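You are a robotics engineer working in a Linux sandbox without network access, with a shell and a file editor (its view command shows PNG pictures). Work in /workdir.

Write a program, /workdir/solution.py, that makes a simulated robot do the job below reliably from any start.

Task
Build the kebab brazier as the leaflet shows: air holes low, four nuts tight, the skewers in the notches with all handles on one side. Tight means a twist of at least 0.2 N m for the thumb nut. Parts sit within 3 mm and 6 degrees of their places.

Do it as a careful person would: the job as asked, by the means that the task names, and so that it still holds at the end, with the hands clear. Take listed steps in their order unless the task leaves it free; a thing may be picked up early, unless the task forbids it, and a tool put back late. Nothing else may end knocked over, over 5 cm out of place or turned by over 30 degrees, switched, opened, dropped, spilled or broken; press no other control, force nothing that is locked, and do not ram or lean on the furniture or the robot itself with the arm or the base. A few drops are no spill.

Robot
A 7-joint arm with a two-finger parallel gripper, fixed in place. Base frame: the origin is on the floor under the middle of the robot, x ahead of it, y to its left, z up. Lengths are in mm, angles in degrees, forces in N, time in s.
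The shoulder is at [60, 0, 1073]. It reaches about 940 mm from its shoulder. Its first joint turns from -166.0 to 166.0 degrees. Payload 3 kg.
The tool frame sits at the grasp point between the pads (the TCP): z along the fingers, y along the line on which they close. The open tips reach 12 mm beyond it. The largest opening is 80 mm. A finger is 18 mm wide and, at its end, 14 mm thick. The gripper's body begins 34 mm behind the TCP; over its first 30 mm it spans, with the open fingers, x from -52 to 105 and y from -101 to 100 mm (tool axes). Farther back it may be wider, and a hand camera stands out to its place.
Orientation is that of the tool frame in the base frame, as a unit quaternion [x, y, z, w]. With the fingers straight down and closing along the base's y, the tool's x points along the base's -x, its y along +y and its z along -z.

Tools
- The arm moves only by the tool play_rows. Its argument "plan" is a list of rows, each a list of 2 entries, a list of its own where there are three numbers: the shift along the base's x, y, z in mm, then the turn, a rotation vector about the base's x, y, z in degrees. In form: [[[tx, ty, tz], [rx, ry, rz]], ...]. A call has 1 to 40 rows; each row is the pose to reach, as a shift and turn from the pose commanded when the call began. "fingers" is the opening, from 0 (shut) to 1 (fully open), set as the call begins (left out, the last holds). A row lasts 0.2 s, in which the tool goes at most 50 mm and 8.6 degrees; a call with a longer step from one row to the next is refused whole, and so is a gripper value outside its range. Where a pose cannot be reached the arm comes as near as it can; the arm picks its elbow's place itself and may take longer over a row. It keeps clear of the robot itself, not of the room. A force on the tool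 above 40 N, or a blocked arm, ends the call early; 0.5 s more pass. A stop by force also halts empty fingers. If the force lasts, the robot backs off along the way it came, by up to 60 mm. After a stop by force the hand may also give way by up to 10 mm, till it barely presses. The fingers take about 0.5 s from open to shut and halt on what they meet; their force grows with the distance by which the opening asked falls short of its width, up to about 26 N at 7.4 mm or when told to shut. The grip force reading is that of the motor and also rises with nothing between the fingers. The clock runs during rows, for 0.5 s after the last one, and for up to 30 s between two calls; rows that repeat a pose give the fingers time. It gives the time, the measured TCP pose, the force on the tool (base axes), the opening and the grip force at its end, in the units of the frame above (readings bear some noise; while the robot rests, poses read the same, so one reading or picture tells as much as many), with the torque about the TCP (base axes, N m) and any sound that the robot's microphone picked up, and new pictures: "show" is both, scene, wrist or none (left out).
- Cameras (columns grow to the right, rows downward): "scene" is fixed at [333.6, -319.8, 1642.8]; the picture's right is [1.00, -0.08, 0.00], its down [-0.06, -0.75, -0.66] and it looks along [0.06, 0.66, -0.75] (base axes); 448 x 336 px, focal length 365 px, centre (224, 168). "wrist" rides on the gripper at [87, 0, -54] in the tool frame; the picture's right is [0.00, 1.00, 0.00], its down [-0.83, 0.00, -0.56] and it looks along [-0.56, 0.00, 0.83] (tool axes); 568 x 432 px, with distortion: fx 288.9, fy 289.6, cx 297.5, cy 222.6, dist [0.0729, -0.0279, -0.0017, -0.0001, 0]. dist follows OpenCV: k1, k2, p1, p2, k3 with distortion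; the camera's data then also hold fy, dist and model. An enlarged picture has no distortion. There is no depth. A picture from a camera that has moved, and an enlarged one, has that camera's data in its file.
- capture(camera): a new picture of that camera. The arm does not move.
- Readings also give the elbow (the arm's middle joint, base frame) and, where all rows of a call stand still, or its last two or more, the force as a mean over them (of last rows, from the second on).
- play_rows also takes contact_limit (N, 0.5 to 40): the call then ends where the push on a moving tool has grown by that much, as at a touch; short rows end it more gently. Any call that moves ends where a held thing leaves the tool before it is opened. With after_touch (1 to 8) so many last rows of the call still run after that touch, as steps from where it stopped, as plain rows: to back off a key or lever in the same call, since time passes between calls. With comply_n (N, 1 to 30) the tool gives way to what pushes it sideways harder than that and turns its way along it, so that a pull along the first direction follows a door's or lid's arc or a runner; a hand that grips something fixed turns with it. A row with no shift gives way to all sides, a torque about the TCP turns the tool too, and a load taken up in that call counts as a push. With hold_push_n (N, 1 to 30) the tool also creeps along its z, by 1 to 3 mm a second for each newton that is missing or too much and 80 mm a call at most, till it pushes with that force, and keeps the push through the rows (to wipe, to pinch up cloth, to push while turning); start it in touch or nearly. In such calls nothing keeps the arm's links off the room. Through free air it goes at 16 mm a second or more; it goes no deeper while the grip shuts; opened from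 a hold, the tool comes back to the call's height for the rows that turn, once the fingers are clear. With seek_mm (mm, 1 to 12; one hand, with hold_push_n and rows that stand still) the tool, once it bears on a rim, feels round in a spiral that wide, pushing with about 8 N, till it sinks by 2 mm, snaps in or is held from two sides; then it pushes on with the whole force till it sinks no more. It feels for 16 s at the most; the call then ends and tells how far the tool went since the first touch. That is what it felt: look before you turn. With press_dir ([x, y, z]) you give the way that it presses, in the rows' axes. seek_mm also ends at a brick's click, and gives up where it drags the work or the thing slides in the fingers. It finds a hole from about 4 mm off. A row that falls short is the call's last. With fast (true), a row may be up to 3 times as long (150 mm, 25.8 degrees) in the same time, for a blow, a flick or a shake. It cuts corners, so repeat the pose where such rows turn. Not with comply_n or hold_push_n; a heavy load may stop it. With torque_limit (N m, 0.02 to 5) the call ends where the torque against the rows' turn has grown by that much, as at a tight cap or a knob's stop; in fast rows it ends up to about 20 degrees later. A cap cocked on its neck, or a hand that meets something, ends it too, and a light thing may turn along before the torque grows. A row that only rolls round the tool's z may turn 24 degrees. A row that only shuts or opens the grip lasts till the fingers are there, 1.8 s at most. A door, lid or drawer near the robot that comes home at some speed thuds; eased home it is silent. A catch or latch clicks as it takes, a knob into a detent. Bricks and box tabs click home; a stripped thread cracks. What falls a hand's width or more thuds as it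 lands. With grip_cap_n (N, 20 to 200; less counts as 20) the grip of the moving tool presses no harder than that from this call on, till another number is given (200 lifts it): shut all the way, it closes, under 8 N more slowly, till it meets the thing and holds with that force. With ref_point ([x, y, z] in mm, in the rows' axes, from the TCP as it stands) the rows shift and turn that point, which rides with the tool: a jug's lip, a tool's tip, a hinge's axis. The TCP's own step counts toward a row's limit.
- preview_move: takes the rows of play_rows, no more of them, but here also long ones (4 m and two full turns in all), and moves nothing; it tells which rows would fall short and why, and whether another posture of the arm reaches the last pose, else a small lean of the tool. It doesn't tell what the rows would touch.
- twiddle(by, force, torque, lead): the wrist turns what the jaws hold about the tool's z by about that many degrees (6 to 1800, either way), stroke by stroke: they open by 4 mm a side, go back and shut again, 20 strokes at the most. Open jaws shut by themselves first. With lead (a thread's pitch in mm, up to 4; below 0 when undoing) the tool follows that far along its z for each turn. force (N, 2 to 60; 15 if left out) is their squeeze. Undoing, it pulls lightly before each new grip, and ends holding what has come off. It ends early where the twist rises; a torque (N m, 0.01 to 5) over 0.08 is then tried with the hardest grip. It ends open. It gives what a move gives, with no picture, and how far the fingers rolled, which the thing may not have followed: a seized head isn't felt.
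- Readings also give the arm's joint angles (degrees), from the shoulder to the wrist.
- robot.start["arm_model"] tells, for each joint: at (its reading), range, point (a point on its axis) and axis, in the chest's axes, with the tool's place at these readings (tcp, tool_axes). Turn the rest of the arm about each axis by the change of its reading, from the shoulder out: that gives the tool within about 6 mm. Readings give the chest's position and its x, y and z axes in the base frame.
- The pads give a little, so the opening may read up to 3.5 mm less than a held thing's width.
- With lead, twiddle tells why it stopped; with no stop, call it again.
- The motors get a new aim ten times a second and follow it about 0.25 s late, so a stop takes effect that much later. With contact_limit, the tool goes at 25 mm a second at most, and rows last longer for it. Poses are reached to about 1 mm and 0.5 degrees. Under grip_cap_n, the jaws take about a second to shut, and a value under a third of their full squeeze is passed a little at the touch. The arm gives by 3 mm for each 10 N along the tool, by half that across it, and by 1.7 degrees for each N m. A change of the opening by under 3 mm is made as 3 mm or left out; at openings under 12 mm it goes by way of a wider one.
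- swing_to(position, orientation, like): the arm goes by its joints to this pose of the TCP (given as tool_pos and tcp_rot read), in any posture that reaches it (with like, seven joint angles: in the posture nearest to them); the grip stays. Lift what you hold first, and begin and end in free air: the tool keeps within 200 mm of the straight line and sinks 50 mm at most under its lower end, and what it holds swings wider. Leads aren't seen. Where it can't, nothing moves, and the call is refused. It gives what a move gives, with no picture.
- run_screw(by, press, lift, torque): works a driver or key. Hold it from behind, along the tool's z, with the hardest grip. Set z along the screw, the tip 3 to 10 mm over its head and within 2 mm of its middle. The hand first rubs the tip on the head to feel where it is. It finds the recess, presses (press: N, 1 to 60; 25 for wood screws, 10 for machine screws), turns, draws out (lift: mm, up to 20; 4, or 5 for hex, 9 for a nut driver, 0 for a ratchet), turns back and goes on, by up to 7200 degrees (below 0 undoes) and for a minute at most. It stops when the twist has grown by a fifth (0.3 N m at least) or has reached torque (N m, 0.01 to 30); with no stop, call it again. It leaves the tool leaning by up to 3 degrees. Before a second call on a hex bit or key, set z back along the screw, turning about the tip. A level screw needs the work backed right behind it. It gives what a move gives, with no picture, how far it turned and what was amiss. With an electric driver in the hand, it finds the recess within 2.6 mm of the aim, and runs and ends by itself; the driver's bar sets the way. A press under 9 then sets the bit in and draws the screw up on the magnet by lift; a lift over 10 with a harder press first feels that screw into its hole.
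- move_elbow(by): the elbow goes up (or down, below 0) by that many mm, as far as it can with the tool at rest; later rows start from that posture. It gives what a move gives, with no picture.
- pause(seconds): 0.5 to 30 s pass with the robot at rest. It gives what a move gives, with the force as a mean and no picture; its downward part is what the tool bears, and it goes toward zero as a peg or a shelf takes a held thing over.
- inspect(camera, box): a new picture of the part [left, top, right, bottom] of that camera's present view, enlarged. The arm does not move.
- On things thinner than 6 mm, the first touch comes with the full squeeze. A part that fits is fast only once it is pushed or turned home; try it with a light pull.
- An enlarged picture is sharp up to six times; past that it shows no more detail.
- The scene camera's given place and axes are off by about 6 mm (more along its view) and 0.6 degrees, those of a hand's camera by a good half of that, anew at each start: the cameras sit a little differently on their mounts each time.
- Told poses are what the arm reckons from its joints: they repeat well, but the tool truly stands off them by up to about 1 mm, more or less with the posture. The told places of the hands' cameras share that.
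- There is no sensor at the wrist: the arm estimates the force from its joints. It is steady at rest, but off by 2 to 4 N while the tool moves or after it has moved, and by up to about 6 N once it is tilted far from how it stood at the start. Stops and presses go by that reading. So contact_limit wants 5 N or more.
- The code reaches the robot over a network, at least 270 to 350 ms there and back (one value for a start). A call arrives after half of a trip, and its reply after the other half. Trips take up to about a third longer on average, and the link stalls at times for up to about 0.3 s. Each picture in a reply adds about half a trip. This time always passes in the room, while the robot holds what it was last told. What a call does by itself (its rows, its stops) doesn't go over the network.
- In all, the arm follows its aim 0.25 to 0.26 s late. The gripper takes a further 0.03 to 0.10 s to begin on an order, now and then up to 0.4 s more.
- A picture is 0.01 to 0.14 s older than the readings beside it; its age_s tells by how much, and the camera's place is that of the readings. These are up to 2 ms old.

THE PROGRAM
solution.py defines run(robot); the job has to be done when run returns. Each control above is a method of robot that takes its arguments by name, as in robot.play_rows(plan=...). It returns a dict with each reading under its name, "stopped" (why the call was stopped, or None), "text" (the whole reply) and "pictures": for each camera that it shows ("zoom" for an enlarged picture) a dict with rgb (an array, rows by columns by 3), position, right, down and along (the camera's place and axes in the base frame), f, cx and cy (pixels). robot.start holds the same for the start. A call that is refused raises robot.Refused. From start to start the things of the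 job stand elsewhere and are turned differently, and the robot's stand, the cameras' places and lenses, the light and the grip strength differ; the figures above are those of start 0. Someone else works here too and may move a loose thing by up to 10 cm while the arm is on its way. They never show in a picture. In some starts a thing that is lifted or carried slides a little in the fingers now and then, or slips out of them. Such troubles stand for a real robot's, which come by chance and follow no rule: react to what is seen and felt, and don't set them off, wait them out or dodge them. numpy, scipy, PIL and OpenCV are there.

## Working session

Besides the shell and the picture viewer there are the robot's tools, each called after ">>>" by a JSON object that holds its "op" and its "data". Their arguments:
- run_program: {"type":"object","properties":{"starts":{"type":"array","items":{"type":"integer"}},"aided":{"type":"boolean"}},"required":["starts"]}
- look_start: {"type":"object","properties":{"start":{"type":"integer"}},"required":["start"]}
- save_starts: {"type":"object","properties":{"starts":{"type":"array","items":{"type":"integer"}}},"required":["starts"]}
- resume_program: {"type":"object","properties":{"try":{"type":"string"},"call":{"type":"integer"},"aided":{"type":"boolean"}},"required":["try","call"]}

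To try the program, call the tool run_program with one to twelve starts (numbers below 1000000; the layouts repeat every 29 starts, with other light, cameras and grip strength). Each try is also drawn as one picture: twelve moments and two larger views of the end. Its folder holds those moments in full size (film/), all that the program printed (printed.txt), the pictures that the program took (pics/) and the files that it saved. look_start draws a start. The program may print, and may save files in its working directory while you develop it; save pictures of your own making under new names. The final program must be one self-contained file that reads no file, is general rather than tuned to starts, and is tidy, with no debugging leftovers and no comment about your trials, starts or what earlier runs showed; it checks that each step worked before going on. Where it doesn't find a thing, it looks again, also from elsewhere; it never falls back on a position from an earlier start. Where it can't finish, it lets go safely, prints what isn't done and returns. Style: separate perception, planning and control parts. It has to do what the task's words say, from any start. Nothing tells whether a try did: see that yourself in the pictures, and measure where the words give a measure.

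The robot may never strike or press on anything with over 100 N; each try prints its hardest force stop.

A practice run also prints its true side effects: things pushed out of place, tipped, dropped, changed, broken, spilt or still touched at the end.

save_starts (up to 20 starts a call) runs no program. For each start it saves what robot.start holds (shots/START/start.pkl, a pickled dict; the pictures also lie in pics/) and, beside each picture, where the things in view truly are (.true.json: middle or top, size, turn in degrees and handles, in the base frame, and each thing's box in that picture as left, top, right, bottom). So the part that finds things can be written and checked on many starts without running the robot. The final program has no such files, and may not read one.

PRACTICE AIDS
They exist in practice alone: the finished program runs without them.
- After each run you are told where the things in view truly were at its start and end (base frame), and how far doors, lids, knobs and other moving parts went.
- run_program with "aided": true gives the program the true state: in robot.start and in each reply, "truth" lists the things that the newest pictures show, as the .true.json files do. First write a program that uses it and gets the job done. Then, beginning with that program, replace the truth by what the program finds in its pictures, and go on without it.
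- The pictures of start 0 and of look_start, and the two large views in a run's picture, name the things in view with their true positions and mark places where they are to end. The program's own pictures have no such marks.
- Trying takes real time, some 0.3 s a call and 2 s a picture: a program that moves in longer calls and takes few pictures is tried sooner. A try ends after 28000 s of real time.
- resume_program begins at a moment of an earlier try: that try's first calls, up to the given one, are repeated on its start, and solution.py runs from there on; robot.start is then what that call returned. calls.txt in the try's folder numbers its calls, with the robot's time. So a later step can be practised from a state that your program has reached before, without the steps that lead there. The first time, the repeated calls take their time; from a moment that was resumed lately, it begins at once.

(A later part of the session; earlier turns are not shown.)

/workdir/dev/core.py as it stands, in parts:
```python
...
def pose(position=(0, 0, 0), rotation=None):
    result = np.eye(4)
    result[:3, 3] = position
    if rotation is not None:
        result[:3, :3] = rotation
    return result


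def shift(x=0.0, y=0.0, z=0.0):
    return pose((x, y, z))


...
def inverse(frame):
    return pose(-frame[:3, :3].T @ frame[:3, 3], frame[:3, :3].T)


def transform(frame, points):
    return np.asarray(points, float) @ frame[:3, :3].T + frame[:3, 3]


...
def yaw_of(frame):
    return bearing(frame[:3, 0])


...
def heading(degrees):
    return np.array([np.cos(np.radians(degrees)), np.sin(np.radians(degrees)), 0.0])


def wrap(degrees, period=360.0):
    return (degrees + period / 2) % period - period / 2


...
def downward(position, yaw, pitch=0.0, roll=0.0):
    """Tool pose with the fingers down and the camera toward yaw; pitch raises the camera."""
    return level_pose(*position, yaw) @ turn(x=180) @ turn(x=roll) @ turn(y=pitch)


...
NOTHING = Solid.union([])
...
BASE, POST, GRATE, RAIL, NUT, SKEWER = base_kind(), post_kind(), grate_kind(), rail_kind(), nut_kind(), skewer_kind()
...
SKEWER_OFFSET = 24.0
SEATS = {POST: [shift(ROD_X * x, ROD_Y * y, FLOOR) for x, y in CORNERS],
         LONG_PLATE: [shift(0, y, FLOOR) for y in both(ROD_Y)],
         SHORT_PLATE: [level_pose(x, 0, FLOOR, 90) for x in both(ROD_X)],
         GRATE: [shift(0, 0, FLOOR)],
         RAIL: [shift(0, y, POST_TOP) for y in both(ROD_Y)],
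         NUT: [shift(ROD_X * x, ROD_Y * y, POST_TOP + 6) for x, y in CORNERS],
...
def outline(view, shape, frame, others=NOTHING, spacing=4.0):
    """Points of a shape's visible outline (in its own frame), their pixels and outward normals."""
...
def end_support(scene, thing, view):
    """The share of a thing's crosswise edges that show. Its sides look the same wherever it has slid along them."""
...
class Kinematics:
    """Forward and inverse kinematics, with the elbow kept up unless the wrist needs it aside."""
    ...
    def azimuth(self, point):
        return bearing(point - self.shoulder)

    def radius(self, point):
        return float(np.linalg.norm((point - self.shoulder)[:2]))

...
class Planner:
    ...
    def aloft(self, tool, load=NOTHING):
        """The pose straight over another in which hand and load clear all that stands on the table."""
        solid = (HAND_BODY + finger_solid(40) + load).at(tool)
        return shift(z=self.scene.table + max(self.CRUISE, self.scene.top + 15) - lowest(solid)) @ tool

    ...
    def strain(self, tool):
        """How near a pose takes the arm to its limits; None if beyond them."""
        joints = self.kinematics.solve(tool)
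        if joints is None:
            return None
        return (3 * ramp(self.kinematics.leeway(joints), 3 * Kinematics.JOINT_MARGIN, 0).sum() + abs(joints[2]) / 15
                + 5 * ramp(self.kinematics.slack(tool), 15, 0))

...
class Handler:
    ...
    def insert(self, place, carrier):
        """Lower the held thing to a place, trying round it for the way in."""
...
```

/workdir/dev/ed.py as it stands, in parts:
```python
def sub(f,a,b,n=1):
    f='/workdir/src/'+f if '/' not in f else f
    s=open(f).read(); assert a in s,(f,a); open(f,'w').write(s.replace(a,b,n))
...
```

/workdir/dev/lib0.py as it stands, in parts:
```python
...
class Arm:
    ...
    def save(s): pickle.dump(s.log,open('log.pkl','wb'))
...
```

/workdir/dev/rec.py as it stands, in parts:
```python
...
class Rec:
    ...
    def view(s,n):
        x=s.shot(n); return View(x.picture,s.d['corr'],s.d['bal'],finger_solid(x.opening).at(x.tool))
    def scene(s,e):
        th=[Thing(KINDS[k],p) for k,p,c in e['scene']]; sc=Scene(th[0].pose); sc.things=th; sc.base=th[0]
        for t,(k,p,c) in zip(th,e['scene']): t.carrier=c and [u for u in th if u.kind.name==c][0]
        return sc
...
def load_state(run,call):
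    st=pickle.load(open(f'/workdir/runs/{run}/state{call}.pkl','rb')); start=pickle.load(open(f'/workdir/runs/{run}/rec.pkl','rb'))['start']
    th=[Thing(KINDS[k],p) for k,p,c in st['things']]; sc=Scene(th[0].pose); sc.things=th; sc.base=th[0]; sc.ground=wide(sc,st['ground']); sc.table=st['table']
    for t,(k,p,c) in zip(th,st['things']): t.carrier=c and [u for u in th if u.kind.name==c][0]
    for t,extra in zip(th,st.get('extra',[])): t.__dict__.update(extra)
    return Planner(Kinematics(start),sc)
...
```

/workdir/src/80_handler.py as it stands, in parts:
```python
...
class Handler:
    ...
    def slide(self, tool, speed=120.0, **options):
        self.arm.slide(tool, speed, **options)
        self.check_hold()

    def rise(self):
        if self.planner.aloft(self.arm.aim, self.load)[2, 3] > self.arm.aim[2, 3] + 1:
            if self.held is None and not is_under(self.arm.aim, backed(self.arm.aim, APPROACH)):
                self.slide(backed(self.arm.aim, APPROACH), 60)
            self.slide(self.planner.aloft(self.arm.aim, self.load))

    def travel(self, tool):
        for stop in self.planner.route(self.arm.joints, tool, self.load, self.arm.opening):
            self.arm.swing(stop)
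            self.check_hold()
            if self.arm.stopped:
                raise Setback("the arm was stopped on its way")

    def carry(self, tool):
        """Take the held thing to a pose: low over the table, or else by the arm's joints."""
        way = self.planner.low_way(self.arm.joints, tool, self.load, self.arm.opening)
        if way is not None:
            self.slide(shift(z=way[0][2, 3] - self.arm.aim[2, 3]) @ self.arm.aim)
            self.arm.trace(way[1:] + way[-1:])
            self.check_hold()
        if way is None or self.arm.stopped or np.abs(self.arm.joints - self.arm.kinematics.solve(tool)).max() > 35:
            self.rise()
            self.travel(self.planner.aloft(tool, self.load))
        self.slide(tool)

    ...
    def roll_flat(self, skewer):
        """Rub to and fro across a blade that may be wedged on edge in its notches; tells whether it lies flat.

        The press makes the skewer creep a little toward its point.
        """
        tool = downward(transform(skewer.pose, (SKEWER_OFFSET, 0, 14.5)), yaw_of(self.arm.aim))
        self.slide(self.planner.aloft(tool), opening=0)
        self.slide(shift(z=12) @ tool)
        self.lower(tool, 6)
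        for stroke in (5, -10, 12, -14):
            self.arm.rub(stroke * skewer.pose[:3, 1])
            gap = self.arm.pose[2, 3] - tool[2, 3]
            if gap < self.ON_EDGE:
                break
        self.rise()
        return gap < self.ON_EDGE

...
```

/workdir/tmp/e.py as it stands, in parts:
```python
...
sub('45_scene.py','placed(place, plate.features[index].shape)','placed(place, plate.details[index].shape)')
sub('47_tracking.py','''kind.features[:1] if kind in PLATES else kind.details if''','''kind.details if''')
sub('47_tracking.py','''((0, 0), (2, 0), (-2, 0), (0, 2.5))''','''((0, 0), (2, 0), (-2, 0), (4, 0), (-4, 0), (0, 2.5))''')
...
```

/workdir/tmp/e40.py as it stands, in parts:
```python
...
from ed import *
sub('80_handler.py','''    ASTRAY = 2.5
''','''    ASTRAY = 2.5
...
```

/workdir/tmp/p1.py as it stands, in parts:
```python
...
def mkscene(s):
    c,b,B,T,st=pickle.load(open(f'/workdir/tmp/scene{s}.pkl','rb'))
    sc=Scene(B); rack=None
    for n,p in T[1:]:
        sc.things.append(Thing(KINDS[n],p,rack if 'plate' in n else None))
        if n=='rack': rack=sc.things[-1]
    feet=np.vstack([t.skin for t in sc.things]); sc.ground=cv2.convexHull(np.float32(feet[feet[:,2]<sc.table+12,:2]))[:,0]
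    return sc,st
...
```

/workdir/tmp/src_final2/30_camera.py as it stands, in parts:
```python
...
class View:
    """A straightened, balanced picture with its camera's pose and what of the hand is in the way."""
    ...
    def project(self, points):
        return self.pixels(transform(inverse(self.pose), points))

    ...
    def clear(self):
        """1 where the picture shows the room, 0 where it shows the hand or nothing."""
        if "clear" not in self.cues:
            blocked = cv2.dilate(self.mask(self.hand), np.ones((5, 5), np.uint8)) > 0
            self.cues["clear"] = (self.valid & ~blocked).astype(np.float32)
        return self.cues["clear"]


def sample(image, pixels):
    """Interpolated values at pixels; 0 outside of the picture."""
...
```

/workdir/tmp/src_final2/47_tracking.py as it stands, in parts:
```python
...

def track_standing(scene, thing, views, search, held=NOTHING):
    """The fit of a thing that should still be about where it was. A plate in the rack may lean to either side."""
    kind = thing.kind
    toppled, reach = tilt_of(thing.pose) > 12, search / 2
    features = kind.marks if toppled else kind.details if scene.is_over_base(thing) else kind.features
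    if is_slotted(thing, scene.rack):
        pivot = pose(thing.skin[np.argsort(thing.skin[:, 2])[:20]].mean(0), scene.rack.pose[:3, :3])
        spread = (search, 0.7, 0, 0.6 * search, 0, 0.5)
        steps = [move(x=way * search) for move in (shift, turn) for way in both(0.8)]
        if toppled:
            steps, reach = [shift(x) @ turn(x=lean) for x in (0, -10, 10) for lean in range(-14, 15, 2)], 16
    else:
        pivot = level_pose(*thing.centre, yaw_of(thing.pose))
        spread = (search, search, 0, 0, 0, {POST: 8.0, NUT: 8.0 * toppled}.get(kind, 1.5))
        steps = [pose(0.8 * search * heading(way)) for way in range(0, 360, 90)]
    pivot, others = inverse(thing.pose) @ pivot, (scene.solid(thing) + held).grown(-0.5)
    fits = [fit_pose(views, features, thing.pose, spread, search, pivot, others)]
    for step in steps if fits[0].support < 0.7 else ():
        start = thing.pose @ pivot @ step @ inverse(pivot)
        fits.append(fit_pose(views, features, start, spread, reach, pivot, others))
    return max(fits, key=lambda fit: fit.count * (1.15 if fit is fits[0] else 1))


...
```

```bash
cd /workdir; grep -n "seat skewer" -A200 runs/060_start225/out.txt | tail -75 | cut -c1-190; grep -n "def skewer_kind" -A16 src/20_parts.py; sed -n 50,60p src/55_grips.py; python3 tmp/w4.py 049 051 052 054 057 058 060
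```

```text
219:1535 PLAN #483 seat skewer [269. -10.  24.] -> [-76. -24.  89.] w16 x-70 p0 r0>p0 r0 t0 cost 0 open 36.0 29.0
220-1539   see #486 skewer 129/137 [-0.2 -0.3  0.  -0.1] ERR [-0.3 -0.2  0.6] yaw 0.3 tilt 0/0
221-1542   see #488 skewer 141/155 [-0.1 -0.2  0.   0. ] ERR [-0.2 -0.4  0.6] yaw 0.3 tilt 0/0
222-1548   grasped 14.8
223-1559   base #496 144/193 [-0.4  0.1  0. ]
224-1565   lower 6 gap 0.2 F [-0.6  0.4  1. ] o 14.8 stopped in row 7: the force on
225-1568   inspect ERR [ -1.   -0.1 -53.9] yaw -0.0 tilt 0/0
226-1568   see #502 skewer 134/140 [ 0.7 -0.1  0.  -0.2] ERR [-0.4  0.3  0.1] yaw -0.2 tilt 0/0
227:1568 PLAN #502 seat skewer [386.  11.  24.] -> [-38. -24.  89.] w16 x-70 p0 r0>p0 r0 t0 cost 4 open 26.0 25.0
228-1574   see #505 skewer 127/137 [-0.4 -0.   0.   0.1] ERR [-0.7  0.3  0.6] yaw -0.1 tilt 0/0
229-1576   see #507 skewer 140/161 [-0.2 -0.1  0.   0. ] ERR [-0.8  0.1  0.6] yaw -0.1 tilt 0/0
230-1582   grasped 14.8
231-1594   base #515 172/228 [-0.3  0.2 -0. ]
232-1599   lower 6 gap 0.3 F [-1.4  0.1  1.1] o 14.8 stopped in row 7: the force on
233-1603   inspect ERR [ 25.8 -26.5   0.1] yaw -0.0 tilt 0/0
234-1603   see #521 skewer 127/140 [-0.1 -0.1  0.   0. ] ERR [-0.2 -0.7  0.1] yaw 0.0 tilt 0/0
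235:1603 PLAN #521 seat skewer [339.  32.  24.] -> [  0. -24.  89.] w16 x-70 p-13 r0>p-13 r0 t0 cost 9 open 26.0 25.0
236-1609   see #524 skewer 100/103 [-1.   0.5  0.  -0.3] ERR [0.2 0.  0.6] yaw -0.6 tilt 0/0
237-1611   see #526 skewer 154/154 [0.7 0.2 0.  0.1] ERR [-0.1 -0.6  0.6] yaw -0.5 tilt 0/0
238-1617   grasped 14.8
239-1630   base #534 10/31 [-0.7 -0.6  0.1]
240-1636   lower 6 gap 0.6 F [-1.1 -1.2 -0.1] o 14.7 stopped in row 7: the force on
241-1640   inspect ERR [ 26.8 -27.8   0.1] yaw -0.0 tilt 0/0
242-1640   see #540 skewer 136/142 [-1.1 -0.5  0.   0.1] ERR [-0.7 -1.   0.1] yaw 0.1 tilt 0/0
243:1640 PLAN #540 seat skewer [183.  13.   6.] -> [ 76. -24.  89.] w16 x-105 p-19 r0>p-21 r0 t0 cost 20 open 36.0 29.0
244-1646   see #543 skewer 104/109 [-0.5 -0.6  0.  -0.3] ERR [-0.4 -0.7  0.1] yaw 0.0 tilt 2/2
245-1648   see #545 skewer 66/96 [-0.6 -0.1 -0.   0. ] ERR [-0.7 -1.1  0.1] yaw 0.1 tilt 2/2
246-1654   grasped 14.7
247-1662   base #553 137/188 [-0.2  0.3 -0. ]
248-1668   lower 6 gap -0.9 F [-1.   0.3  3.7] o 14.7 
249-1671   ROLLFLAT ERR [ -1.2  -1.3 -54.9] yaw -0.0 tilt 0/0
250-1677   lower 6 gap 0.6 F [ 0.1  1.  -0.2] o 0.0 stopped in row 4: the force on
251-1678   rub [-3.5  3.5  0. ] [ 2.  -1.5  6.5] z 104.1 None
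252-1680   flat True gap0 103.6
253-1680   inspect ERR [ -1.2  -1.3 -54.9] yaw -0.0 tilt 0/0
254-1680   see #564 skewer 135/149 [2.7 0.5 0.  0.6] ERR [ 0.3 -0.   0.1] yaw -0.4 tilt 0/0
255-1703 REVIEW #577 skewer
256-1703   base #577 549/843 [-0.2 -0.5 -0. ]
257-1703   chk skewer 417/546 [ 0.3 -0.3  0.   0.1] ERR [-0.2 -0.7  0.1] yaw 0.0 tilt 0/0
258-1703   chk skewer 454/564 [-0.2 -0.6  0.   0.1] ERR [-0.4 -0.6  0.1] yaw 0.1 tilt 0/0
259-1703   seek skewer 464/571
260-1703   chk skewer 456/564 [1.9 0.7 0.  0.6] ERR [-0.3 -0.4  0.1] yaw -0.4 tilt 0/0
261-1703   chk skewer 130/558 [ 4.6 -1.6  0.  -0.3] ERR [-23.5  27.2   0.1] yaw -1.4 tilt 0/0
262-1703   chk skewer 456/564 [1.5 0.5 0.  0.6] ERR [-0.3 -0.4  0.1] yaw -0.4 tilt 0/0
263-1703   chk skewer 463/568 [0. 0. 0. 0.] ERR [-0.2 -0.3  0.6] yaw -0.4 tilt 0/0
264-1703   FOUND skewer [ 76. -24.  89.] tilt 0 base ERR [-1.  -1.8  0.1] yaw -1.0 tilt 0/0
265:1703 PLAN #577 seat skewer [443.  -8.   6.] -> [ 38. -24.  89.] w5 x5 p-8 r0>p-6 r0 t0 cost 26 open 25.0 18.0
266-1711   see #580 skewer 119/140 [ 0.3  0.9  0.  -0. ] ERR [-0.7 -0.6  0.1] yaw -0.7 tilt 2/15
267-1714   see #582 skewer 189/199 [ 2.1  0.2 -0.   0. ] ERR [-2.1 -2.2  0.1] yaw -0.7 tilt 2/15
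268-1720   grasped 4.0
269-1736   base #592 103/134 [ 0.2 -0.3 -0. ]
270-1742   lower 6 gap 0.2 F [-1.3  0.2  1.1] o 4.0 stopped in row 7: the force on
271-1746   ROLLFLAT ERR [-28.7  24.1   0.1] yaw -1.0 tilt 0/0
272-1750   lower 6 gap 0.7 F [-1.  -0.4  1.5] o 0.0 stopped in row 4: the force on
273-1752   rub [-3.5  3.5  0. ] [ 0.4 -2.2  6.4] z 104.0 None
274-1754   flat True gap0 103.6
275-1754   inspect ERR [-28.7  24.1   0.1] yaw -1.0 tilt 0/0
276-1754   see #603 skewer 124/141 [2.  0.2 0.  0.7] ERR [3.6 3.6 0.1] yaw -0.4 tilt 0/0
277-1774   base #616 613/958 [-0.2 -0.  -0. ]
278-1774   see #616 nut 82/111 [ 0.  -0.1  0.   0. ] 
279-1774   see #616 nut 82/109 [0.3 0.2 0.  0. ] 
280-1774   see #616 nut 82/99 [-0.2 -0.2  0.   0. ] 
281-1774   see #616 nut 77/113 [0.1 0.1 0.  0. ] 
282-1774   see #616 skewer 437/565 [ 1.2 -0.6  0.  -0.2] ERR [-0.3  0.3  0.1] yaw -0.3 tilt 0/0
283-1774   see #616 skewer 423/567 [ 0.5 -0.4  0.   0.1] ERR [-0.3 -0.5  0.1] yaw 0.0 tilt 0/0
284-1774   see #616 skewer 458/565 [-0.2 -0.6  0.   0.2] ERR [-0.6 -0.5  0.1] yaw 0.1 tilt 0/0
285-1774   see #616 skewer 442/538 [1.8 0.4 0.  0.6] ERR [-0.3 -0.1  0.1] yaw -0.4 tilt 0/0
286-1774   see #616 skewer 484/571 [-2.8  0.5  0.   0.7] ERR [-0.3  0.6  0.1] yaw -0.4 tilt 0/0
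287-1774 END cpu 71
137:def skewer_kind():
138-    """Unlike the others, a skewer has its origin on its axis. The point is at +x."""
139-    handle = Solid.of(((-120, -56), both(8), both(8)))
140-    blade = Solid.of(((-56, 120), both(2.5), both(2.5)))
141-    grip = transform(turn(y=90), lathe((5.8, -120), (7.75, -113.5), (7.75, -60.5), (6.8, -56)))
142-    steel = np.vstack([box((-56, 108), both(2.5), both(2.5)), [(120, 0, 0)]])
143-    stances = [shift(-90, 0, height) @ turn(y=dip) @ shift(90) for height, dip in ((9, 1.9), (24.5, 0), (13, -12))]
144-    return Kind("skewer", handle + blade, [Feature([grip], BROWN), Feature([steel], MIRROR)],
145-                [Patch(handle, BROWN)], 1, stances)
146-
147-
148-def rack_kind():
149-    bars = Solid.of(*[(both(114), (SLOT_PITCH * slot + side * 2.25, SLOT_PITCH * slot + side * 12)[::side], (0, 20))
150-                      for slot in (-1, 0, 1) for side in (-1, 1)])
151-    solid = bars + Solid.of((both(114), both(54), (0, SLOT_FLOOR)))
152-    tops = [corners[corners[:, 2] > 0] for corners in bars.corners()]
153-    whole, middle_plate = Solid.of((both(114), both(54), (0, 20))), Solid.of((both(108), both(1.5), (64, 65)))
         + turning_grips(shift(0, 3, 11) @ turn(x=90), 6, [(0, 16, 0)]),
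         NUT: grips(26, [(0, 14, 0)], [0]) + grips(26, [(0, 14, 0)], FINE_PITCHES[1:], exact=False)
         + turning_grips(NUT.resting(turn(y=90)), 26, [(6, 4, 0), (6, 8, 4)])
         + turning_grips(NUT.resting(turn(y=90)), 26, [(0, 4, 30)], yaws=both(90))
         + turning_grips(NUT.resting(turn(y=180)), 26, [(0, 1.5, 0), (0, 5, 8)]),
         SKEWER: grips(16, [(-70, -6, 0), (-90, -6, 5), (-105, -6, 10)], PITCHES, (0, 10, -10, 20, -20), (0, 180))
         + grips(5, [(5, -6, 10), (-35, -5, 13), (45, -6, 13), (5, -4.5, 14), (45, -3.2, 20)], PITCHES, (0,), (0, 180))}
RIGHTING_GRIPS = grips(3, [(x, 30, 10 + abs(x) / 4) for x in range(-42, 43, 6)], (0, 13, -13), exact=False)
TOW_GRIPS = grips(3, [(0, 26, 0)], [0]) + grips(3, [(0, 38, 2), (30, 38, 8)], PITCHES[:5])

Halt = namedtuple("Halt", "rank site release rest")
outliers [[-14.  24.  16. -70.   0.   0.   0. 829.   0.  14.]
 [ 99.  24.  16. -70.   0.   0.   0. 829.   0.  15.]
 [ 62.  24.  16. -70.   0.   0.   0. 829.   0.  15.]
 [ 24.  24.  16. -70.   0.   0.   0. 829.   0.  14.]
 [-52.  24.  16. -70.   0.   0.   0. 829.   0.  15.]
 [-14.  24.  16. -70.   0.   0.   0. 829.   0.  15.]
 [100.  24.  16. -70.   0.   0.   0. 829.   0.  15.]
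 [ 62.  24.  16. -70.   0.   0.   0. 829.   0.  15.]
 [ 24.  24.  16. -70.   0.   0.   0. 829.   0.  16.]
 [-52.  24.  16. -70.   0.   0.   0. 829.  90.  15.]]
rest 152 mean 0.87 sd 0.87 min -1.7 max 2.8 z [829.] tilt [0.] across 1.1
table 73 mean 0.27 sd 1.40 min -5.1 max 3.2 z [829. 830.] tilt [ 0. 44. 90.] across 1.9
handle 200 mean 0.86 sd 0.91 min -2.2 max 3.2 z [829. 830.] tilt [ 0. 44. 90.] across 1.9
blade 25 mean -0.86 sd 1.31 min -5.1 max 2.1 z [829.] tilt [0.] across 1.3
rubbed 17 mean -0.44 sd 1.60 min -5.1 max 1.5 z [829. 830.] tilt [ 0. 44. 90.] across 1.9
not rubbed 208 mean 0.76 sd 1.00 min -2.2 max 3.2 z [829.] tilt [0.] across 1.2
pick pitch -50 -10 11 0.90 0.97
pick pitch -10 -3 57 1.04 1.01
pick pitch -3 3 115 0.89 0.80
pick pitch 3 10 10 -0.14 0.69
pick pitch 10 50 7 0.45 1.03
place pitch -50 -10 10 0.82 0.98
place pitch -10 -3 54 1.06 1.03
place pitch -3 3 119 0.89 0.79
place pitch 3 10 10 -0.14 0.69
place pitch 10 50 7 0.45 1.03
(array([ 0,  3, 16, 33, 70, 84, 17,  1]), array([-4., -3., -2., -1.,  0.,  1.,  2.,  3.,  4.]))
```

```bash
cd /workdir; sed -n 1,100p src/30_camera.py | grep -n "def \|class " ; grep -n "def outline" -A32 src/30_camera.py; cat > tmp/w11.py <<'E'
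import sys,time,glob,re; sys.path.insert(0,'/workdir/dev')
from rec import *
rows=[]; chk=[]
for pat in sys.argv[1:]:
  for d in sorted(glob.glob(f'/workdir/runs/{pat}_start*')):
    try: R=Rec(d.split('/')[-1])
    except Exception as e: continue
    E=[e for e in R.events if e['what']=='standing' and e['kind']=='skewer']
    last=max([e['shot'] for e in E],default=0)
    for e in E:
        s=R.d['shots'][e['shot']]; T=[t for t in s['truth'] or [] if 'skewer' in t['name']]
        fp=e['fit'][0]; g=e['guess']
        if e['shot']==last and e['shot']==len(R.d['shots'])-1: chk.append(np.r_[transform(inverse(g),fp[:3,3])]); continue
        if not T or e['fit'][1]<0.5*e['fit'][2]: continue
        c=transform(fp,SKEWER.middle); t=min(T,key=lambda t:np.linalg.norm(c-t['centre']))
        if np.linalg.norm(c-t['centre'])>9: continue
        if sum(x['shot']==e['shot'] for x in E)>1: continue
        v=View(dict(s['pic'],rgb=np.zeros((432,568,3),np.uint8)),R.d['corr'],R.d['bal'],NOTHING) if False else None
        p=s['pic']; cam=pose(p['position'],np.array([p['right'],p['down'],p['along']]).T)
        q=transform(inverse(cam),transform(g,[(-120,0,0),(-56,0,0),(120,0,0)])); px=q[:,:2]/q[:,2:]*289+(297,222)
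        seen=np.all((px>5)&(px<(563,427)),axis=1)&(q[:,2]>0)
        rows.append((*seen,(c-t['centre'])@fp[:3,0],(transform(g,SKEWER.middle)-t['centre'])@fp[:3,0],np.linalg.norm(s['tool'][2,3]-g[2,3])))
A=np.array(rows,float)
for k in np.unique(A[:,:3],axis=0):
  for lo,hi in((0,60),(60,400)):
    s=np.all(A[:,:3]==k,axis=1)&(A[:,5]>lo)&(A[:,5]<=hi)
    if s.any(): print(k,lo,s.sum(),'fit %.2f sd %.2f max %.1f | guess %.2f sd %.2f max %.1f'%(A[s,3].mean(),A[s,3].std(),abs(A[s,3]).max(),A[s,4].mean(),A[s,4].std(),abs(A[s,4]).max()))
C=np.array(chk); print(len(C),C.mean(0),C.std(0)); print(np.histogram(np.linalg.norm(C,axis=1),np.arange(0,4.1,0.25)))
print(np.histogram(C[:,0],np.arange(-4,4.1,0.5)))
E
python3 tmp/w11.py 049 051 052 054 057 058 060
```

```text
5:class View:
8:    def __init__(self, picture, correction=np.eye(4), balance=np.ones(3), hand=NOTHING):
25:    def position(self):
28:    def measured(self, measure):
31:    def cue(self, measure):
36:    def pixels(self, local):
39:    def project(self, points):
42:    def rays(self, pixels):
46:    def at_height(self, pixels, height):
50:    def pixel_size(self, point):
53:    def mask(self, solid):
61:    def clear(self):
69:def sample(image, pixels):
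78:def rim(piece, near=8.0):
90:def outline(view, shape, frame, others=NOTHING, spacing=4.0):
90:def outline(view, shape, frame, others=NOTHING, spacing=4.0):
91-    """Points of a shape's visible outline (in its own frame), their pixels and outward normals."""
92-    to_camera = inverse(view.pose) @ frame
93-    rims = [corners for corners in map(rim, placed(to_camera, shape)) if corners is not None]
94-    flats = [view.pixels(corners) for corners in rims]
95-    sides = [np.roll(flat, -1, 0) - flat for flat in flats]
96-    outwards = [unit(np.c_[side[:, 1], -side[:, 0]]) for side in sides]
97-    points, normals, owners = [np.zeros((0, 3))], [np.zeros((0, 2))], [np.zeros(0)]
98-    for index, (corners, side) in enumerate(zip(rims, sides)):
99-        run = np.r_[0, np.cumsum(np.linalg.norm(side, axis=1))]
100-        marks = np.arange(min(spacing, run[-1]) / 2, run[-1], spacing)
101-        first = np.clip(np.searchsorted(run, marks) - 1, 0, None)
102-        start, end = corners[first], np.roll(corners, -1, 0)[first]
103-        share = ((marks - run[first]) / np.diff(run)[first])[:, None]
104-        share = share / end[:, 2:] / (share / end[:, 2:] + (1 - share) / start[:, 2:])
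105-        points.append(start + (end - start) * share)
106-        normals.append(outwards[index][first])
107-        owners.append(np.full(len(marks), index))
108-    points, normals, owners = map(np.concatenate, (points, normals, owners))
109-    pixels = view.pixels(points)
110-    keep = sample(view.clear(), pixels[:, None] + normals[:, None] * [[-3], [3]]).min(1, initial=1) > 0.99
111-    for index, (flat, outward) in enumerate(zip(flats, outwards)):
112-        keep &= (owners == index) | np.any((pixels + 2.5 * normals) @ outward.T > np.sum(flat * outward, 1), axis=1)
113-    keep[keep] = ~others.hides(view.position, transform(view.pose, points[keep]), 1.0)
114-    return transform(inverse(to_camera), points[keep]), pixels[keep], normals[keep]
115-
116-
117-def find_edges(view, colour, pixels, normals, reach):
118-    """How far along each normal the colour ends, in pixels; NaN where no edge shows."""
119-    if not len(pixels):
120-        return np.zeros(0)
121-    steps = np.arange(-np.ceil(reach) - 4, np.ceil(reach) + 4.1, 0.5)
122-    lines = pixels[:, None] + normals[:, None] * steps[None, :, None]
[0. 0. 1.] 0 5 fit 2.29 sd 1.04 max 3.5 | guess 1.99 sd 1.25 max 4.0
[0. 0. 1.] 60 2 fit 3.02 sd 0.97 max 4.0 | guess 0.09 sd 0.21 max 0.3
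[0. 1. 0.] 0 1 fit 0.64 sd 0.00 max 0.6 | guess 1.27 sd 0.00 max 1.3
[0. 1. 1.] 0 20 fit 1.21 sd 1.06 max 4.2 | guess -0.17 sd 2.17 max 4.6
[0. 1. 1.] 60 11 fit 1.42 sd 1.21 max 4.6 | guess 0.65 sd 0.36 max 1.2
[1. 0. 0.] 60 2 fit 0.44 sd 0.09 max 0.5 | guess 0.14 sd 0.39 max 0.5
[1. 1. 0.] 0 231 fit -0.11 sd 0.96 max 5.1 | guess -0.04 sd 0.61 max 3.1
[1. 1. 0.] 60 69 fit 0.26 sd 0.93 max 4.4 | guess 0.30 sd 0.82 max 2.7
[1. 1. 1.] 0 266 fit -0.27 sd 0.79 max 5.1 | guess -0.62 sd 0.89 max 9.1
[1. 1. 1.] 60 230 fit -0.18 sd 0.52 max 2.0 | guess 0.38 sd 0.68 max 2.2
235 [1.27 0.   0.  ] [0.95 0.48 0.  ]
(array([ 1, 12, 20, 24, 21, 35, 37, 28, 27, 15,  8,  7,  0,  0,  0,  0]), array([0.  , 0.25, 0.5 , 0.75, 1.  , 1.25, 1.5 , 1.75, 2.  , 2.25, 2.5 , 2.75, 3.  , 3.25, 3.5 , 3.75, 4.  ]))
(array([ 0,  0,  1,  0,  1,  5,  6, 13, 13, 36, 48, 60, 42, 10,  0,  0]), array([-4. , -3.5, -3. , -2.5, -2. , -1.5, -1. , -0.5,  0. ,  0.5,  1. ,  1.5,  2. ,  2.5,  3. ,  3.5,  4. ]))
```

```bash
cd /workdir; grep -c "seat skewer \[[^]]* 89\.\] ->" runs/0{49,51,52,54,57,58}*/out.txt | grep -v ":0"; sed -n 1,68p src/30_camera.py; cat tmp/p6.py; cat tmp/w9.py | head -30; tail -30 runs/059_start225/calls.txt | cut -c1-200
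```

```text
runs/049_start156/out.txt:2
runs/051_start175/out.txt:1
runs/051_start188/out.txt:2
runs/054_start214/out.txt:1
runs/057_start228/out.txt:1
runs/057_start229/out.txt:2
# ----------------------------------------------------------------------------
# Perception: pictures, and the fit of a known shape to its outline in them
# ----------------------------------------------------------------------------

class View:
    """A straightened, balanced picture with its camera's pose and what of the hand is in the way."""

    def __init__(self, picture, correction=np.eye(4), balance=np.ones(3), hand=NOTHING):
        self.focal = np.array([picture["f"], picture.get("fy", picture["f"])], float)
        self.centre = np.array([picture["cx"], picture["cy"]], float) - 0.5
        self.size = np.array(picture["rgb"].shape[1::-1])
        self.matrix = np.r_[np.c_[np.diag(self.focal), self.centre], [UP]]
        columns, rows = cv2.initUndistortRectifyMap(self.matrix, np.array(picture.get("dist", np.zeros(5)), float),
                                                    None, self.matrix, tuple(self.size), cv2.CV_32FC1)
        straight = cv2.remap(picture["rgb"], columns, rows, cv2.INTER_CUBIC, borderMode=cv2.BORDER_REPLICATE)
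        self.rgb = straight.astype(np.float32) * np.float32(balance)
        self.valid = (columns > 1) & (columns < self.size[0] - 2) & (rows > 1) & (rows < self.size[1] - 2)
        left, _, right = np.linalg.svd(np.array([picture["right"], picture["down"], picture["along"]], float).T)
        self.told = pose(picture["position"], left @ right)
        self.pose = self.told @ correction
        self.hand = hand
        self.cues = {}

    @property
    def position(self):
        return self.pose[:3, 3]

    def measured(self, measure):
        return measure(cv2.GaussianBlur(self.rgb, (0, 0), 0.7)).astype(np.float32)

    def cue(self, measure):
        if measure not in self.cues:
            self.cues[measure] = self.measured(measure)
        return self.cues[measure]

    def pixels(self, local):
        return local[..., :2] / np.maximum(local[..., 2:], 1e-3) * self.focal + self.centre

    def project(self, points):
        return self.pixels(transform(inverse(self.pose), points))

    def rays(self, pixels):
        """Directions in the camera's frame, 1 deep."""
        return np.c_[(np.reshape(pixels, (-1, 2)) - self.centre) / self.focal, np.ones(np.size(pixels) // 2)]

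    def at_height(self, pixels, height):
        rays = self.rays(pixels) @ self.pose[:3, :3].T
        return self.position + rays * ((height - self.position[2]) / np.minimum(rays[:, 2], -1e-3))[:, None]

    def pixel_size(self, point):
        return float(np.linalg.norm(point - self.position) / self.focal[0])

    def mask(self, solid):
        """The pixels that a solid covers."""
        image = np.zeros(self.rgb.shape[:2], np.uint8)
        for corners in map(rim, solid.at(inverse(self.pose)).corners()):
            if corners is not None:
                cv2.fillConvexPoly(image, np.round(np.clip(self.pixels(corners), -3e4, 3e4)).astype(np.int32), 1)
        return image

    def clear(self):
        """1 where the picture shows the room, 0 where it shows the hand or nothing."""
        if "clear" not in self.cues:
            blocked = cv2.dilate(self.mask(self.hand), np.ones((5, 5), np.uint8)) > 0
            self.cues["clear"] = (self.valid & ~blocked).astype(np.float32)
        return self.cues["clear"]


import sys; sys.path.insert(0,'/workdir/dev'); sys.path.insert(0,'/workdir/tmp')
import time, p1
from rec import *
def sim(pl):
    sc=pl.scene; Bi=inverse(sc.base.pose); k=pl.kinematics; out=[]
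    for kind in STEPS:
        o=[]
        for it in range(30):
            if not pl.is_open(kind): break
            t0=time.time(); p=pl.next_move(kind); dt=time.time()-t0
            if p is None:
                o.append('NONE %s'%[transform(Bi,t.pose[:3,3]).round().tolist() for t in pl.scene.loose(kind)])
                pl=pl.supposing(pl.scene.loose(kind),[Thing(kind,x,sc.base) for x in pl.free_seats(kind)]); break
            if p.action is not SEAT or p.cost>20: o.append(p1.pd(p)+(' %s->%s'%(transform(Bi,p.thing.centre)[:2].round(),transform(Bi,p.outcome.centre)[:2].round()) if p.action is not SEAT else '')+(' %.0fs'%dt)*(dt>4))
            pl=p1.after(pl,p)
        if o: out.append(kind.name[:5]+': '+', '.join(o))
    return out
for s in sys.argv[1:]:
    if int(s)<20: sc,st=p1.mkscene(s); sc.ground=wide(sc,sc.ground); pl=Planner(Kinematics(st),sc)
    else: pl=load_state(f'056_start{s}',0)
    t0=time.time(); out=sim(pl); print(s,'%.0fs'%(time.time()-t0),' | '.join(out),flush=True)
import sys,time,json; sys.path.insert(0,'/workdir/dev')
from rec import *
pl0=load_state('056_start22',0); sc=pl0.scene; Bi=inverse(sc.base.pose); k=pl0.kinematics
print(k.limits.T)
st=pickle.load(open('/workdir/runs/056_start22/state0.pkl','rb'))
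c=json.load(open('/workdir/runs/059_start225/pics/608_wrist.json'))
cam=pose(c['position'],Rotation.from_matrix(np.array([c['right'],c['down'],c['along']]).T).as_matrix()); here=cam@inverse(st['mount'])
print(transform(Bi,here[:3,3]),yaw_of(Bi@here),lean_of(here),k.solve(here))
far=max(sc.loose(SKEWER),key=lambda t:transform(Bi,t.centre)[0])
seats=[sc.base.pose@s for s in SEATS[SKEWER]]
pl=pl0.at_step(SKEWER).supposing([t for t in sc.loose(SKEWER) if t is not far],[Thing(SKEWER,seats[i],sc.base) for i in (0,1,2,4)])
[setattr(n,"tight",True) for n in pl.scene.of_kind(NUT)]; p=pl.next_move(SKEWER)
goal=pl.aloft(backed(p.pick.tool,APPROACH),SKEWER.solid.at(inverse(p.grip.tool)))
j=k.solve(here); ob=Obstacles(pl.scene); hand=HAND_BODY+finger_solid(0)
print([round(ob.gap(hand.at(t))) for t in k.way(j,k.solve(goal),5)])
print(len(pl.route(j,goal,NOTHING,0)))
521 1698.2 s play_rows
522 1699.5 s play_rows
523 1702.0 s play_rows
524 1703.8 s play_rows
525 1705.6 s play_rows
526 1705.9 s capture
527 1714.2 s swing_to
528 1715.6 s pause
529 1715.9 s capture
530 1718.0 s play_rows
531 1718.3 s capture
532 1719.8 s play_rows
533 1722.1 s play_rows
534 1723.9 s play_rows
535 1725.6 s play_rows
536 1727.5 s play_rows
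537 1730.0 s play_rows
538 1731.2 s play_rows
539 1731.6 s capture
540 1733.3 s play_rows
541 1734.6 s play_rows
542 1737.1 s play_rows
543 1739.0 s play_rows
544 1740.6 s play_rows
545 1743.6 s play_rows
546 1745.0 s play_rows
547 1746.9 s play_rows
548 1748.8 s play_rows
549 1750.1 s play_rows
550 1750.5 s capture
```

```bash
cd /workdir; cat > tmp/e30.py <<'E'
import sys; sys.path.insert(0,'/workdir/dev')
from ed import *
sub('47_tracking.py','''def track_standing(scene, thing, views, search, held=NOTHING):''','''def is_placed_lengthwise(thing, views):
    """Whether some views can tell where a thing lies along its length; for a skewer they must show its butt."""
    butt = transform(thing.pose, [(-thing.kind.size[0] / 2, 0, 0)])
    return thing.kind is not SKEWER or any(sample(view.clear(), view.project(butt))[0] > 0.99 for view in views)


def track_standing(scene, thing, views, search, held=NOTHING):''')
sub('47_tracking.py','''        spread = (search, search, 0, 0, 0, {POST: 8.0, NUT: 8.0 * toppled}.get(kind, 1.5))
        steps = [pose(0.8 * search * heading(way)) for way in range(0, 360, 90)]
''','''        along = search if is_placed_lengthwise(thing, views) else 0
        spread = (along, search, 0, 0, 0, {POST: 8.0, NUT: 8.0 * toppled}.get(kind, 1.5))
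        steps = [pose(0.8 * search * heading(way)) for way in range(90, 450, 90 if along else 180)]
''')
sub('80_handler.py','''        tool = downward(transform(skewer.pose, (SKEWER_OFFSET, 0, 14.5)), yaw_of(self.arm.aim))
        self.slide(self.planner.aloft(tool), opening=0)
        self.slide(shift(z=12) @ tool)
''','''        tool = downward(transform(skewer.pose, (SKEWER_OFFSET, 0, 14.5)), yaw_of(skewer.pose) + 180)
        self.travel(self.planner.aloft(tool))
        self.slide(shift(z=12) @ tool, opening=0)
''')
sub('80_handler.py','''        self.rise()
        return gap < self.ON_EDGE
''','''        skewer.pose = skewer.pose @ shift(self.RUB_CREEP)
        self.rise()
        return gap < self.ON_EDGE
''')
E
python3 tmp/e30.py && python3 dev/build.py && sed -n 69,77p src/30_camera.py; cat > tmp/w12.py <<'E'
import sys,time,json; sys.path.insert(0,'/workdir/dev'); sys.path.insert(0,'/workdir/tmp')
import p1
from rec import *
print(SKEWER.size)
for s in range(29):
    if s<20: sc,st=p1.mkscene(str(s)); pl=Planner(Kinematics(st),sc)
    else: pl=load_state(f'056_start{s}',0)
    out=[]
    for seat in SEATS[SKEWER]:
        f=pl.scene.base.pose@seat; tool=downward(transform(f,(SKEWER_OFFSET,0,14.5)),yaw_of(f)+180)
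        out.append([pl.strain(t) for t in (tool,pl.aloft(tool))])
    print(s,round(wrap(yaw_of(f)-pl.kinematics.azimuth(f[:3,3]))),round(pl.kinematics.radius(f[:3,3])),np.array(out,float).max(0).round(1),end=' | ')
E
python3 tmp/w12.py
```

```text
built 2896 lines
def sample(image, pixels):
    """Interpolated values at pixels; 0 outside of the picture."""
    pixels = np.atleast_2d(np.float32(np.clip(pixels, -100, 1e4)))
    if not pixels.size:
        return np.zeros(pixels.shape[:-1] + image.shape[2:])
    values = cv2.remap(image, pixels.reshape(len(pixels), -1, 2), None, cv2.INTER_LINEAR)
    return values.reshape(pixels.shape[:-1] + image.shape[2:])


[240.  16.  16.]
0 -2 523 [0. 0.] | 1 12 637 [0. 0.] | 2 13 588 [0. 0.] | 3 8 628 [0. 0.] | 4 13 588 [0. 0.] | 5 8 579 [0. 0.] | 6 16 649 [0. 0.] | 7 8 628 [0. 0.] | 8 11 685 [0. 0.] | 9 16 648 [0. 0.] | 10 12 637 [0. 0.] | 11 8 627 [0. 0.] | 12 7 677 [0. 0.] | 13 7 677 [0. 0.] | 14 11 666 [0. 0.] | 15 7 677 [0. 0.] | 16 8 578 [0. 0.] | 17 8 628 [0. 0.] | 18 7 677 [0. 0.] | 19 16 649 [0. 0.] | 20 3 573 [0. 0.] | 21 13 586 [0. 0.] | 22 18 600 [0. 0.] | 23 12 636 [0. 0.] | 24 13 587 [0. 0.] | 25 3 623 [0. 0.] | 26 16 649 [0. 0.] | 27 11 684 [0. 0.] | 28 3 623 [0. 0.] | 
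```

```bash
cd /workdir; cat > tmp/w13.py <<'E'
import sys,time,glob,re; sys.path.insert(0,'/workdir/dev')
from rec import *
import core
rows=[]
for pat in sys.argv[1:]:
  for d in sorted(glob.glob(f'/workdir/runs/{pat}_start*')):
    try: R=Rec(d.split('/')[-1])
    except Exception as e: continue
    E=[e for e in R.events if e['what']=='standing' and e['kind']=='skewer']
    for e in E:
        s=R.d['shots'][e['shot']]; T=[t for t in s['truth'] or [] if 'skewer' in t['name']]
        fp=e['fit'][0]; g=e['guess']
        if not T or sum(x['shot']==e['shot'] for x in E)>1: continue
        c=transform(fp,SKEWER.middle); t=min(T,key=lambda t:np.linalg.norm(c-t['centre']))
        if np.linalg.norm(c-t['centre'])>9: continue
        try: v=R.view(e['n'])
        except Exception: continue
        sc=R.scene(e); th=[x for x in sc.things if x.kind is SKEWER and np.allclose(x.pose,g)]
        if not th or is_placed_lengthwise(th[0],[v]): continue
        f=track_standing(sc,th[0],[v],4)
        err=lambda p:(transform(p,SKEWER.middle)-t['centre'])@fp[:3,0]
        rows.append((err(fp),err(f.pose),e['fit'][1]/e['fit'][2],f.support)); print(d[-12:],e['n'],'h %.0f'%(s['tool'][2,3]-g[2,3]),np.round(rows[-1],2),'ends %.2f'%end_support(sc,th[0],v),flush=True)
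A=np.array(rows); print(A.mean(0),A.std(0))
E
timeout 200 python3 tmp/w13.py 051 052 054 057 058 060
```

```text
051_start174 663 h 144 [4.56 1.23 0.88 0.9 ] ends 0.81
051_start174 665 h 48 [4.17 4.56 0.88 0.87] ends 0.27
051_start174 684 h 54 [1.74 3.52 0.97 0.86] ends 0.29
051_start177 298 h 234 [0.53 0.75 0.69 0.65] ends 1.00
052_start206 554 h 235 [0.7  0.33 0.78 0.93] ends 1.00
052_start206 586 h 234 [0.42 0.7  0.78 0.92] ends 1.00
052_start206 610 h 234 [0.28 0.42 0.79 0.93] ends 1.00
052_start206 641 h 234 [0.15 0.28 0.79 0.95] ends 1.00
052_start206 673 h 234 [0.44 0.15 0.79 0.93] ends 1.00
054_start214 533 h 124 [ 2.05 -0.13  0.99  1.  ] ends 1.00
054_start214 535 h 46 [0.59 2.05 1.   0.99] ends 1.00
054_start214 549 h 58 [2.35 0.06 0.99 1.  ] ends 1.00
054_start215 526 h 144 [2.02 1.15 0.97 0.94] ends 0.85
054_start215 528 h 49 [1.79 2.02 0.92 0.93] ends 0.69
054_start215 542 h 59 [1.79 1.47 0.93 0.93] ends 0.43
054_start217 602 h 144 [1.77 0.62 0.62 0.62] ends 0.94
054_start217 604 h 48 [1.72 1.79 0.64 0.65] ends 0.66
054_start217 623 h 55 [ 1.09 -0.94  0.94  0.89] ends 0.21
057_start224 570 h 55 [ 1.69 -1.01  0.95  0.86] ends 0.29
057_start224 627 h 144 [1.76 0.95 0.82 0.76] ends 1.00
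057_start224 629 h 48 [1.82 1.76 0.93 0.92] ends 1.00
057_start224 648 h 53 [ 1.44 -0.31  0.92  0.85] ends 0.23
057_start227 522 h 57 [ 1.11 -1.47  0.9   0.82] ends 0.31
057_start228 540 h 55 [-1.16 -1.15  0.96  0.91] ends 1.00
057_start228 606 h 54 [ 1.26 -2.92  0.91  0.84] ends 0.20
057_start228 662 h 55 [-1.34 -1.33  0.95  0.91] ends 1.00
057_start229 533 h 56 [ 0.32 -2.22  0.9   0.84] ends 0.14
057_start229 591 h 55 [ 1.1  -2.43  0.93  0.79] ends 0.10
057_start229 609 h 58 [0.64 1.45 0.84 0.9 ] ends 0.64
057_start229 650 h 56 [-0.   -2.53  0.9   0.83] ends 0.10
/057_start24 561 h 56 [-1.6  -1.17  0.65  0.65] ends 0.31
/057_start25 595 h 55 [ 1.6  -2.15  0.94  0.82] ends 0.13
060_start225 564 h 54 [ 0.2  -2.45  0.91  0.83] ends 0.17
060_start226 473 h 54 [ 1.32 -1.79  0.92  0.83] ends 0.14
[1.13 0.04 0.87 0.86] [1.25 1.76 0.1  0.1 ]
```

```bash
cd /workdir; cat > tmp/w14.py <<'E'
import sys,time,glob,re; sys.path.insert(0,'/workdir/dev')
from rec import *
ims=[]
for run,n in (('054_start215',528),('057_start228',606),('054_start214',535),('060_start225',564),('060_start225',582),('060_start225',603)):
    R=Rec(run); e=[e for e in R.events if e['n']==n and e['kind']=='skewer'][0]; v=R.view(n); fp=e['fit'][0]
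    T=[t for t in R.shots[n]['truth'] if 'skewer' in t['name']]; c=transform(fp,SKEWER.middle); t=min(T,key=lambda t:np.linalg.norm(c-t['centre']))
    true=fp@shift(-(c-t['centre'])@fp[:3,0])
    row=[]
    for x in (-56,116):
        px=v.project(transform(true,[(x,0,0)]))[0]; k=5; h=32
        M=np.array([[k,0,-k*(px[0]-h)],[0,k,-k*(px[1]-h)]],float); im=cv2.warpAffine(np.clip(v.rgb,0,255).astype(np.uint8),M,(2*h*k,2*h*k),flags=cv2.INTER_CUBIC)
        for f in SKEWER.features:
            p,q,nn=outline(v,f.shape,true,NOTHING,2.0)
            for u in q: cv2.circle(im,tuple(np.int32(M@np.r_[u,1]).tolist()),1,(255,0,0),-1)
        row.append(im)
    ims.append(np.vstack(row))
Image.fromarray(np.hstack(ims)).save('/workdir/tmp/a.png')
E
python3 tmp/w14.py
```

```text
(no output)
```

View /workdir/tmp/a.png

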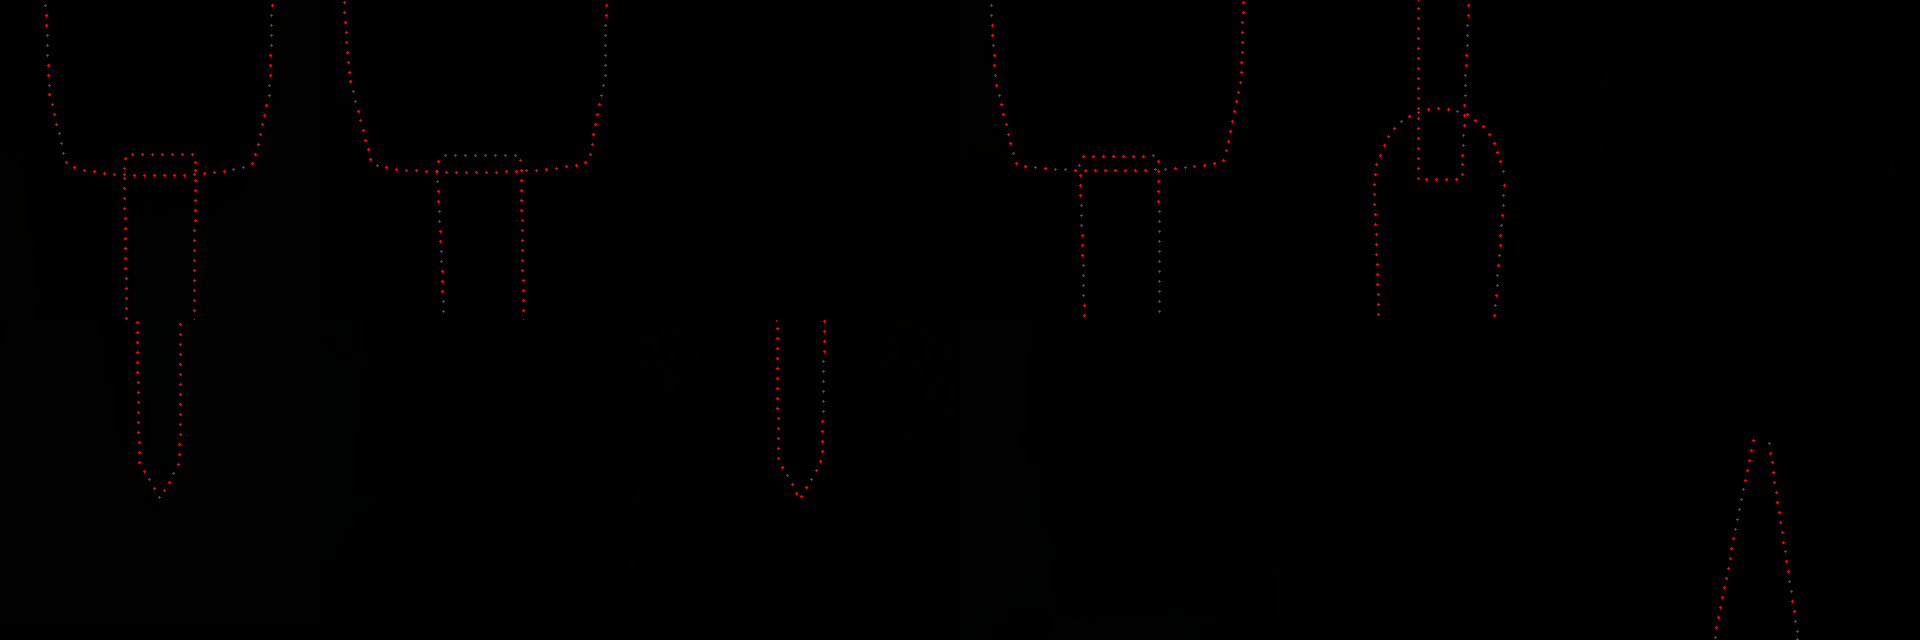

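```bash
cd /workdir; sed -i 's/np.clip(v.rgb,0,255)/np.clip(v.rgb*230\/np.percentile(v.rgb,99),0,255)/' tmp/w14.py; python3 tmp/w14.py
```

```text
(no output)
```

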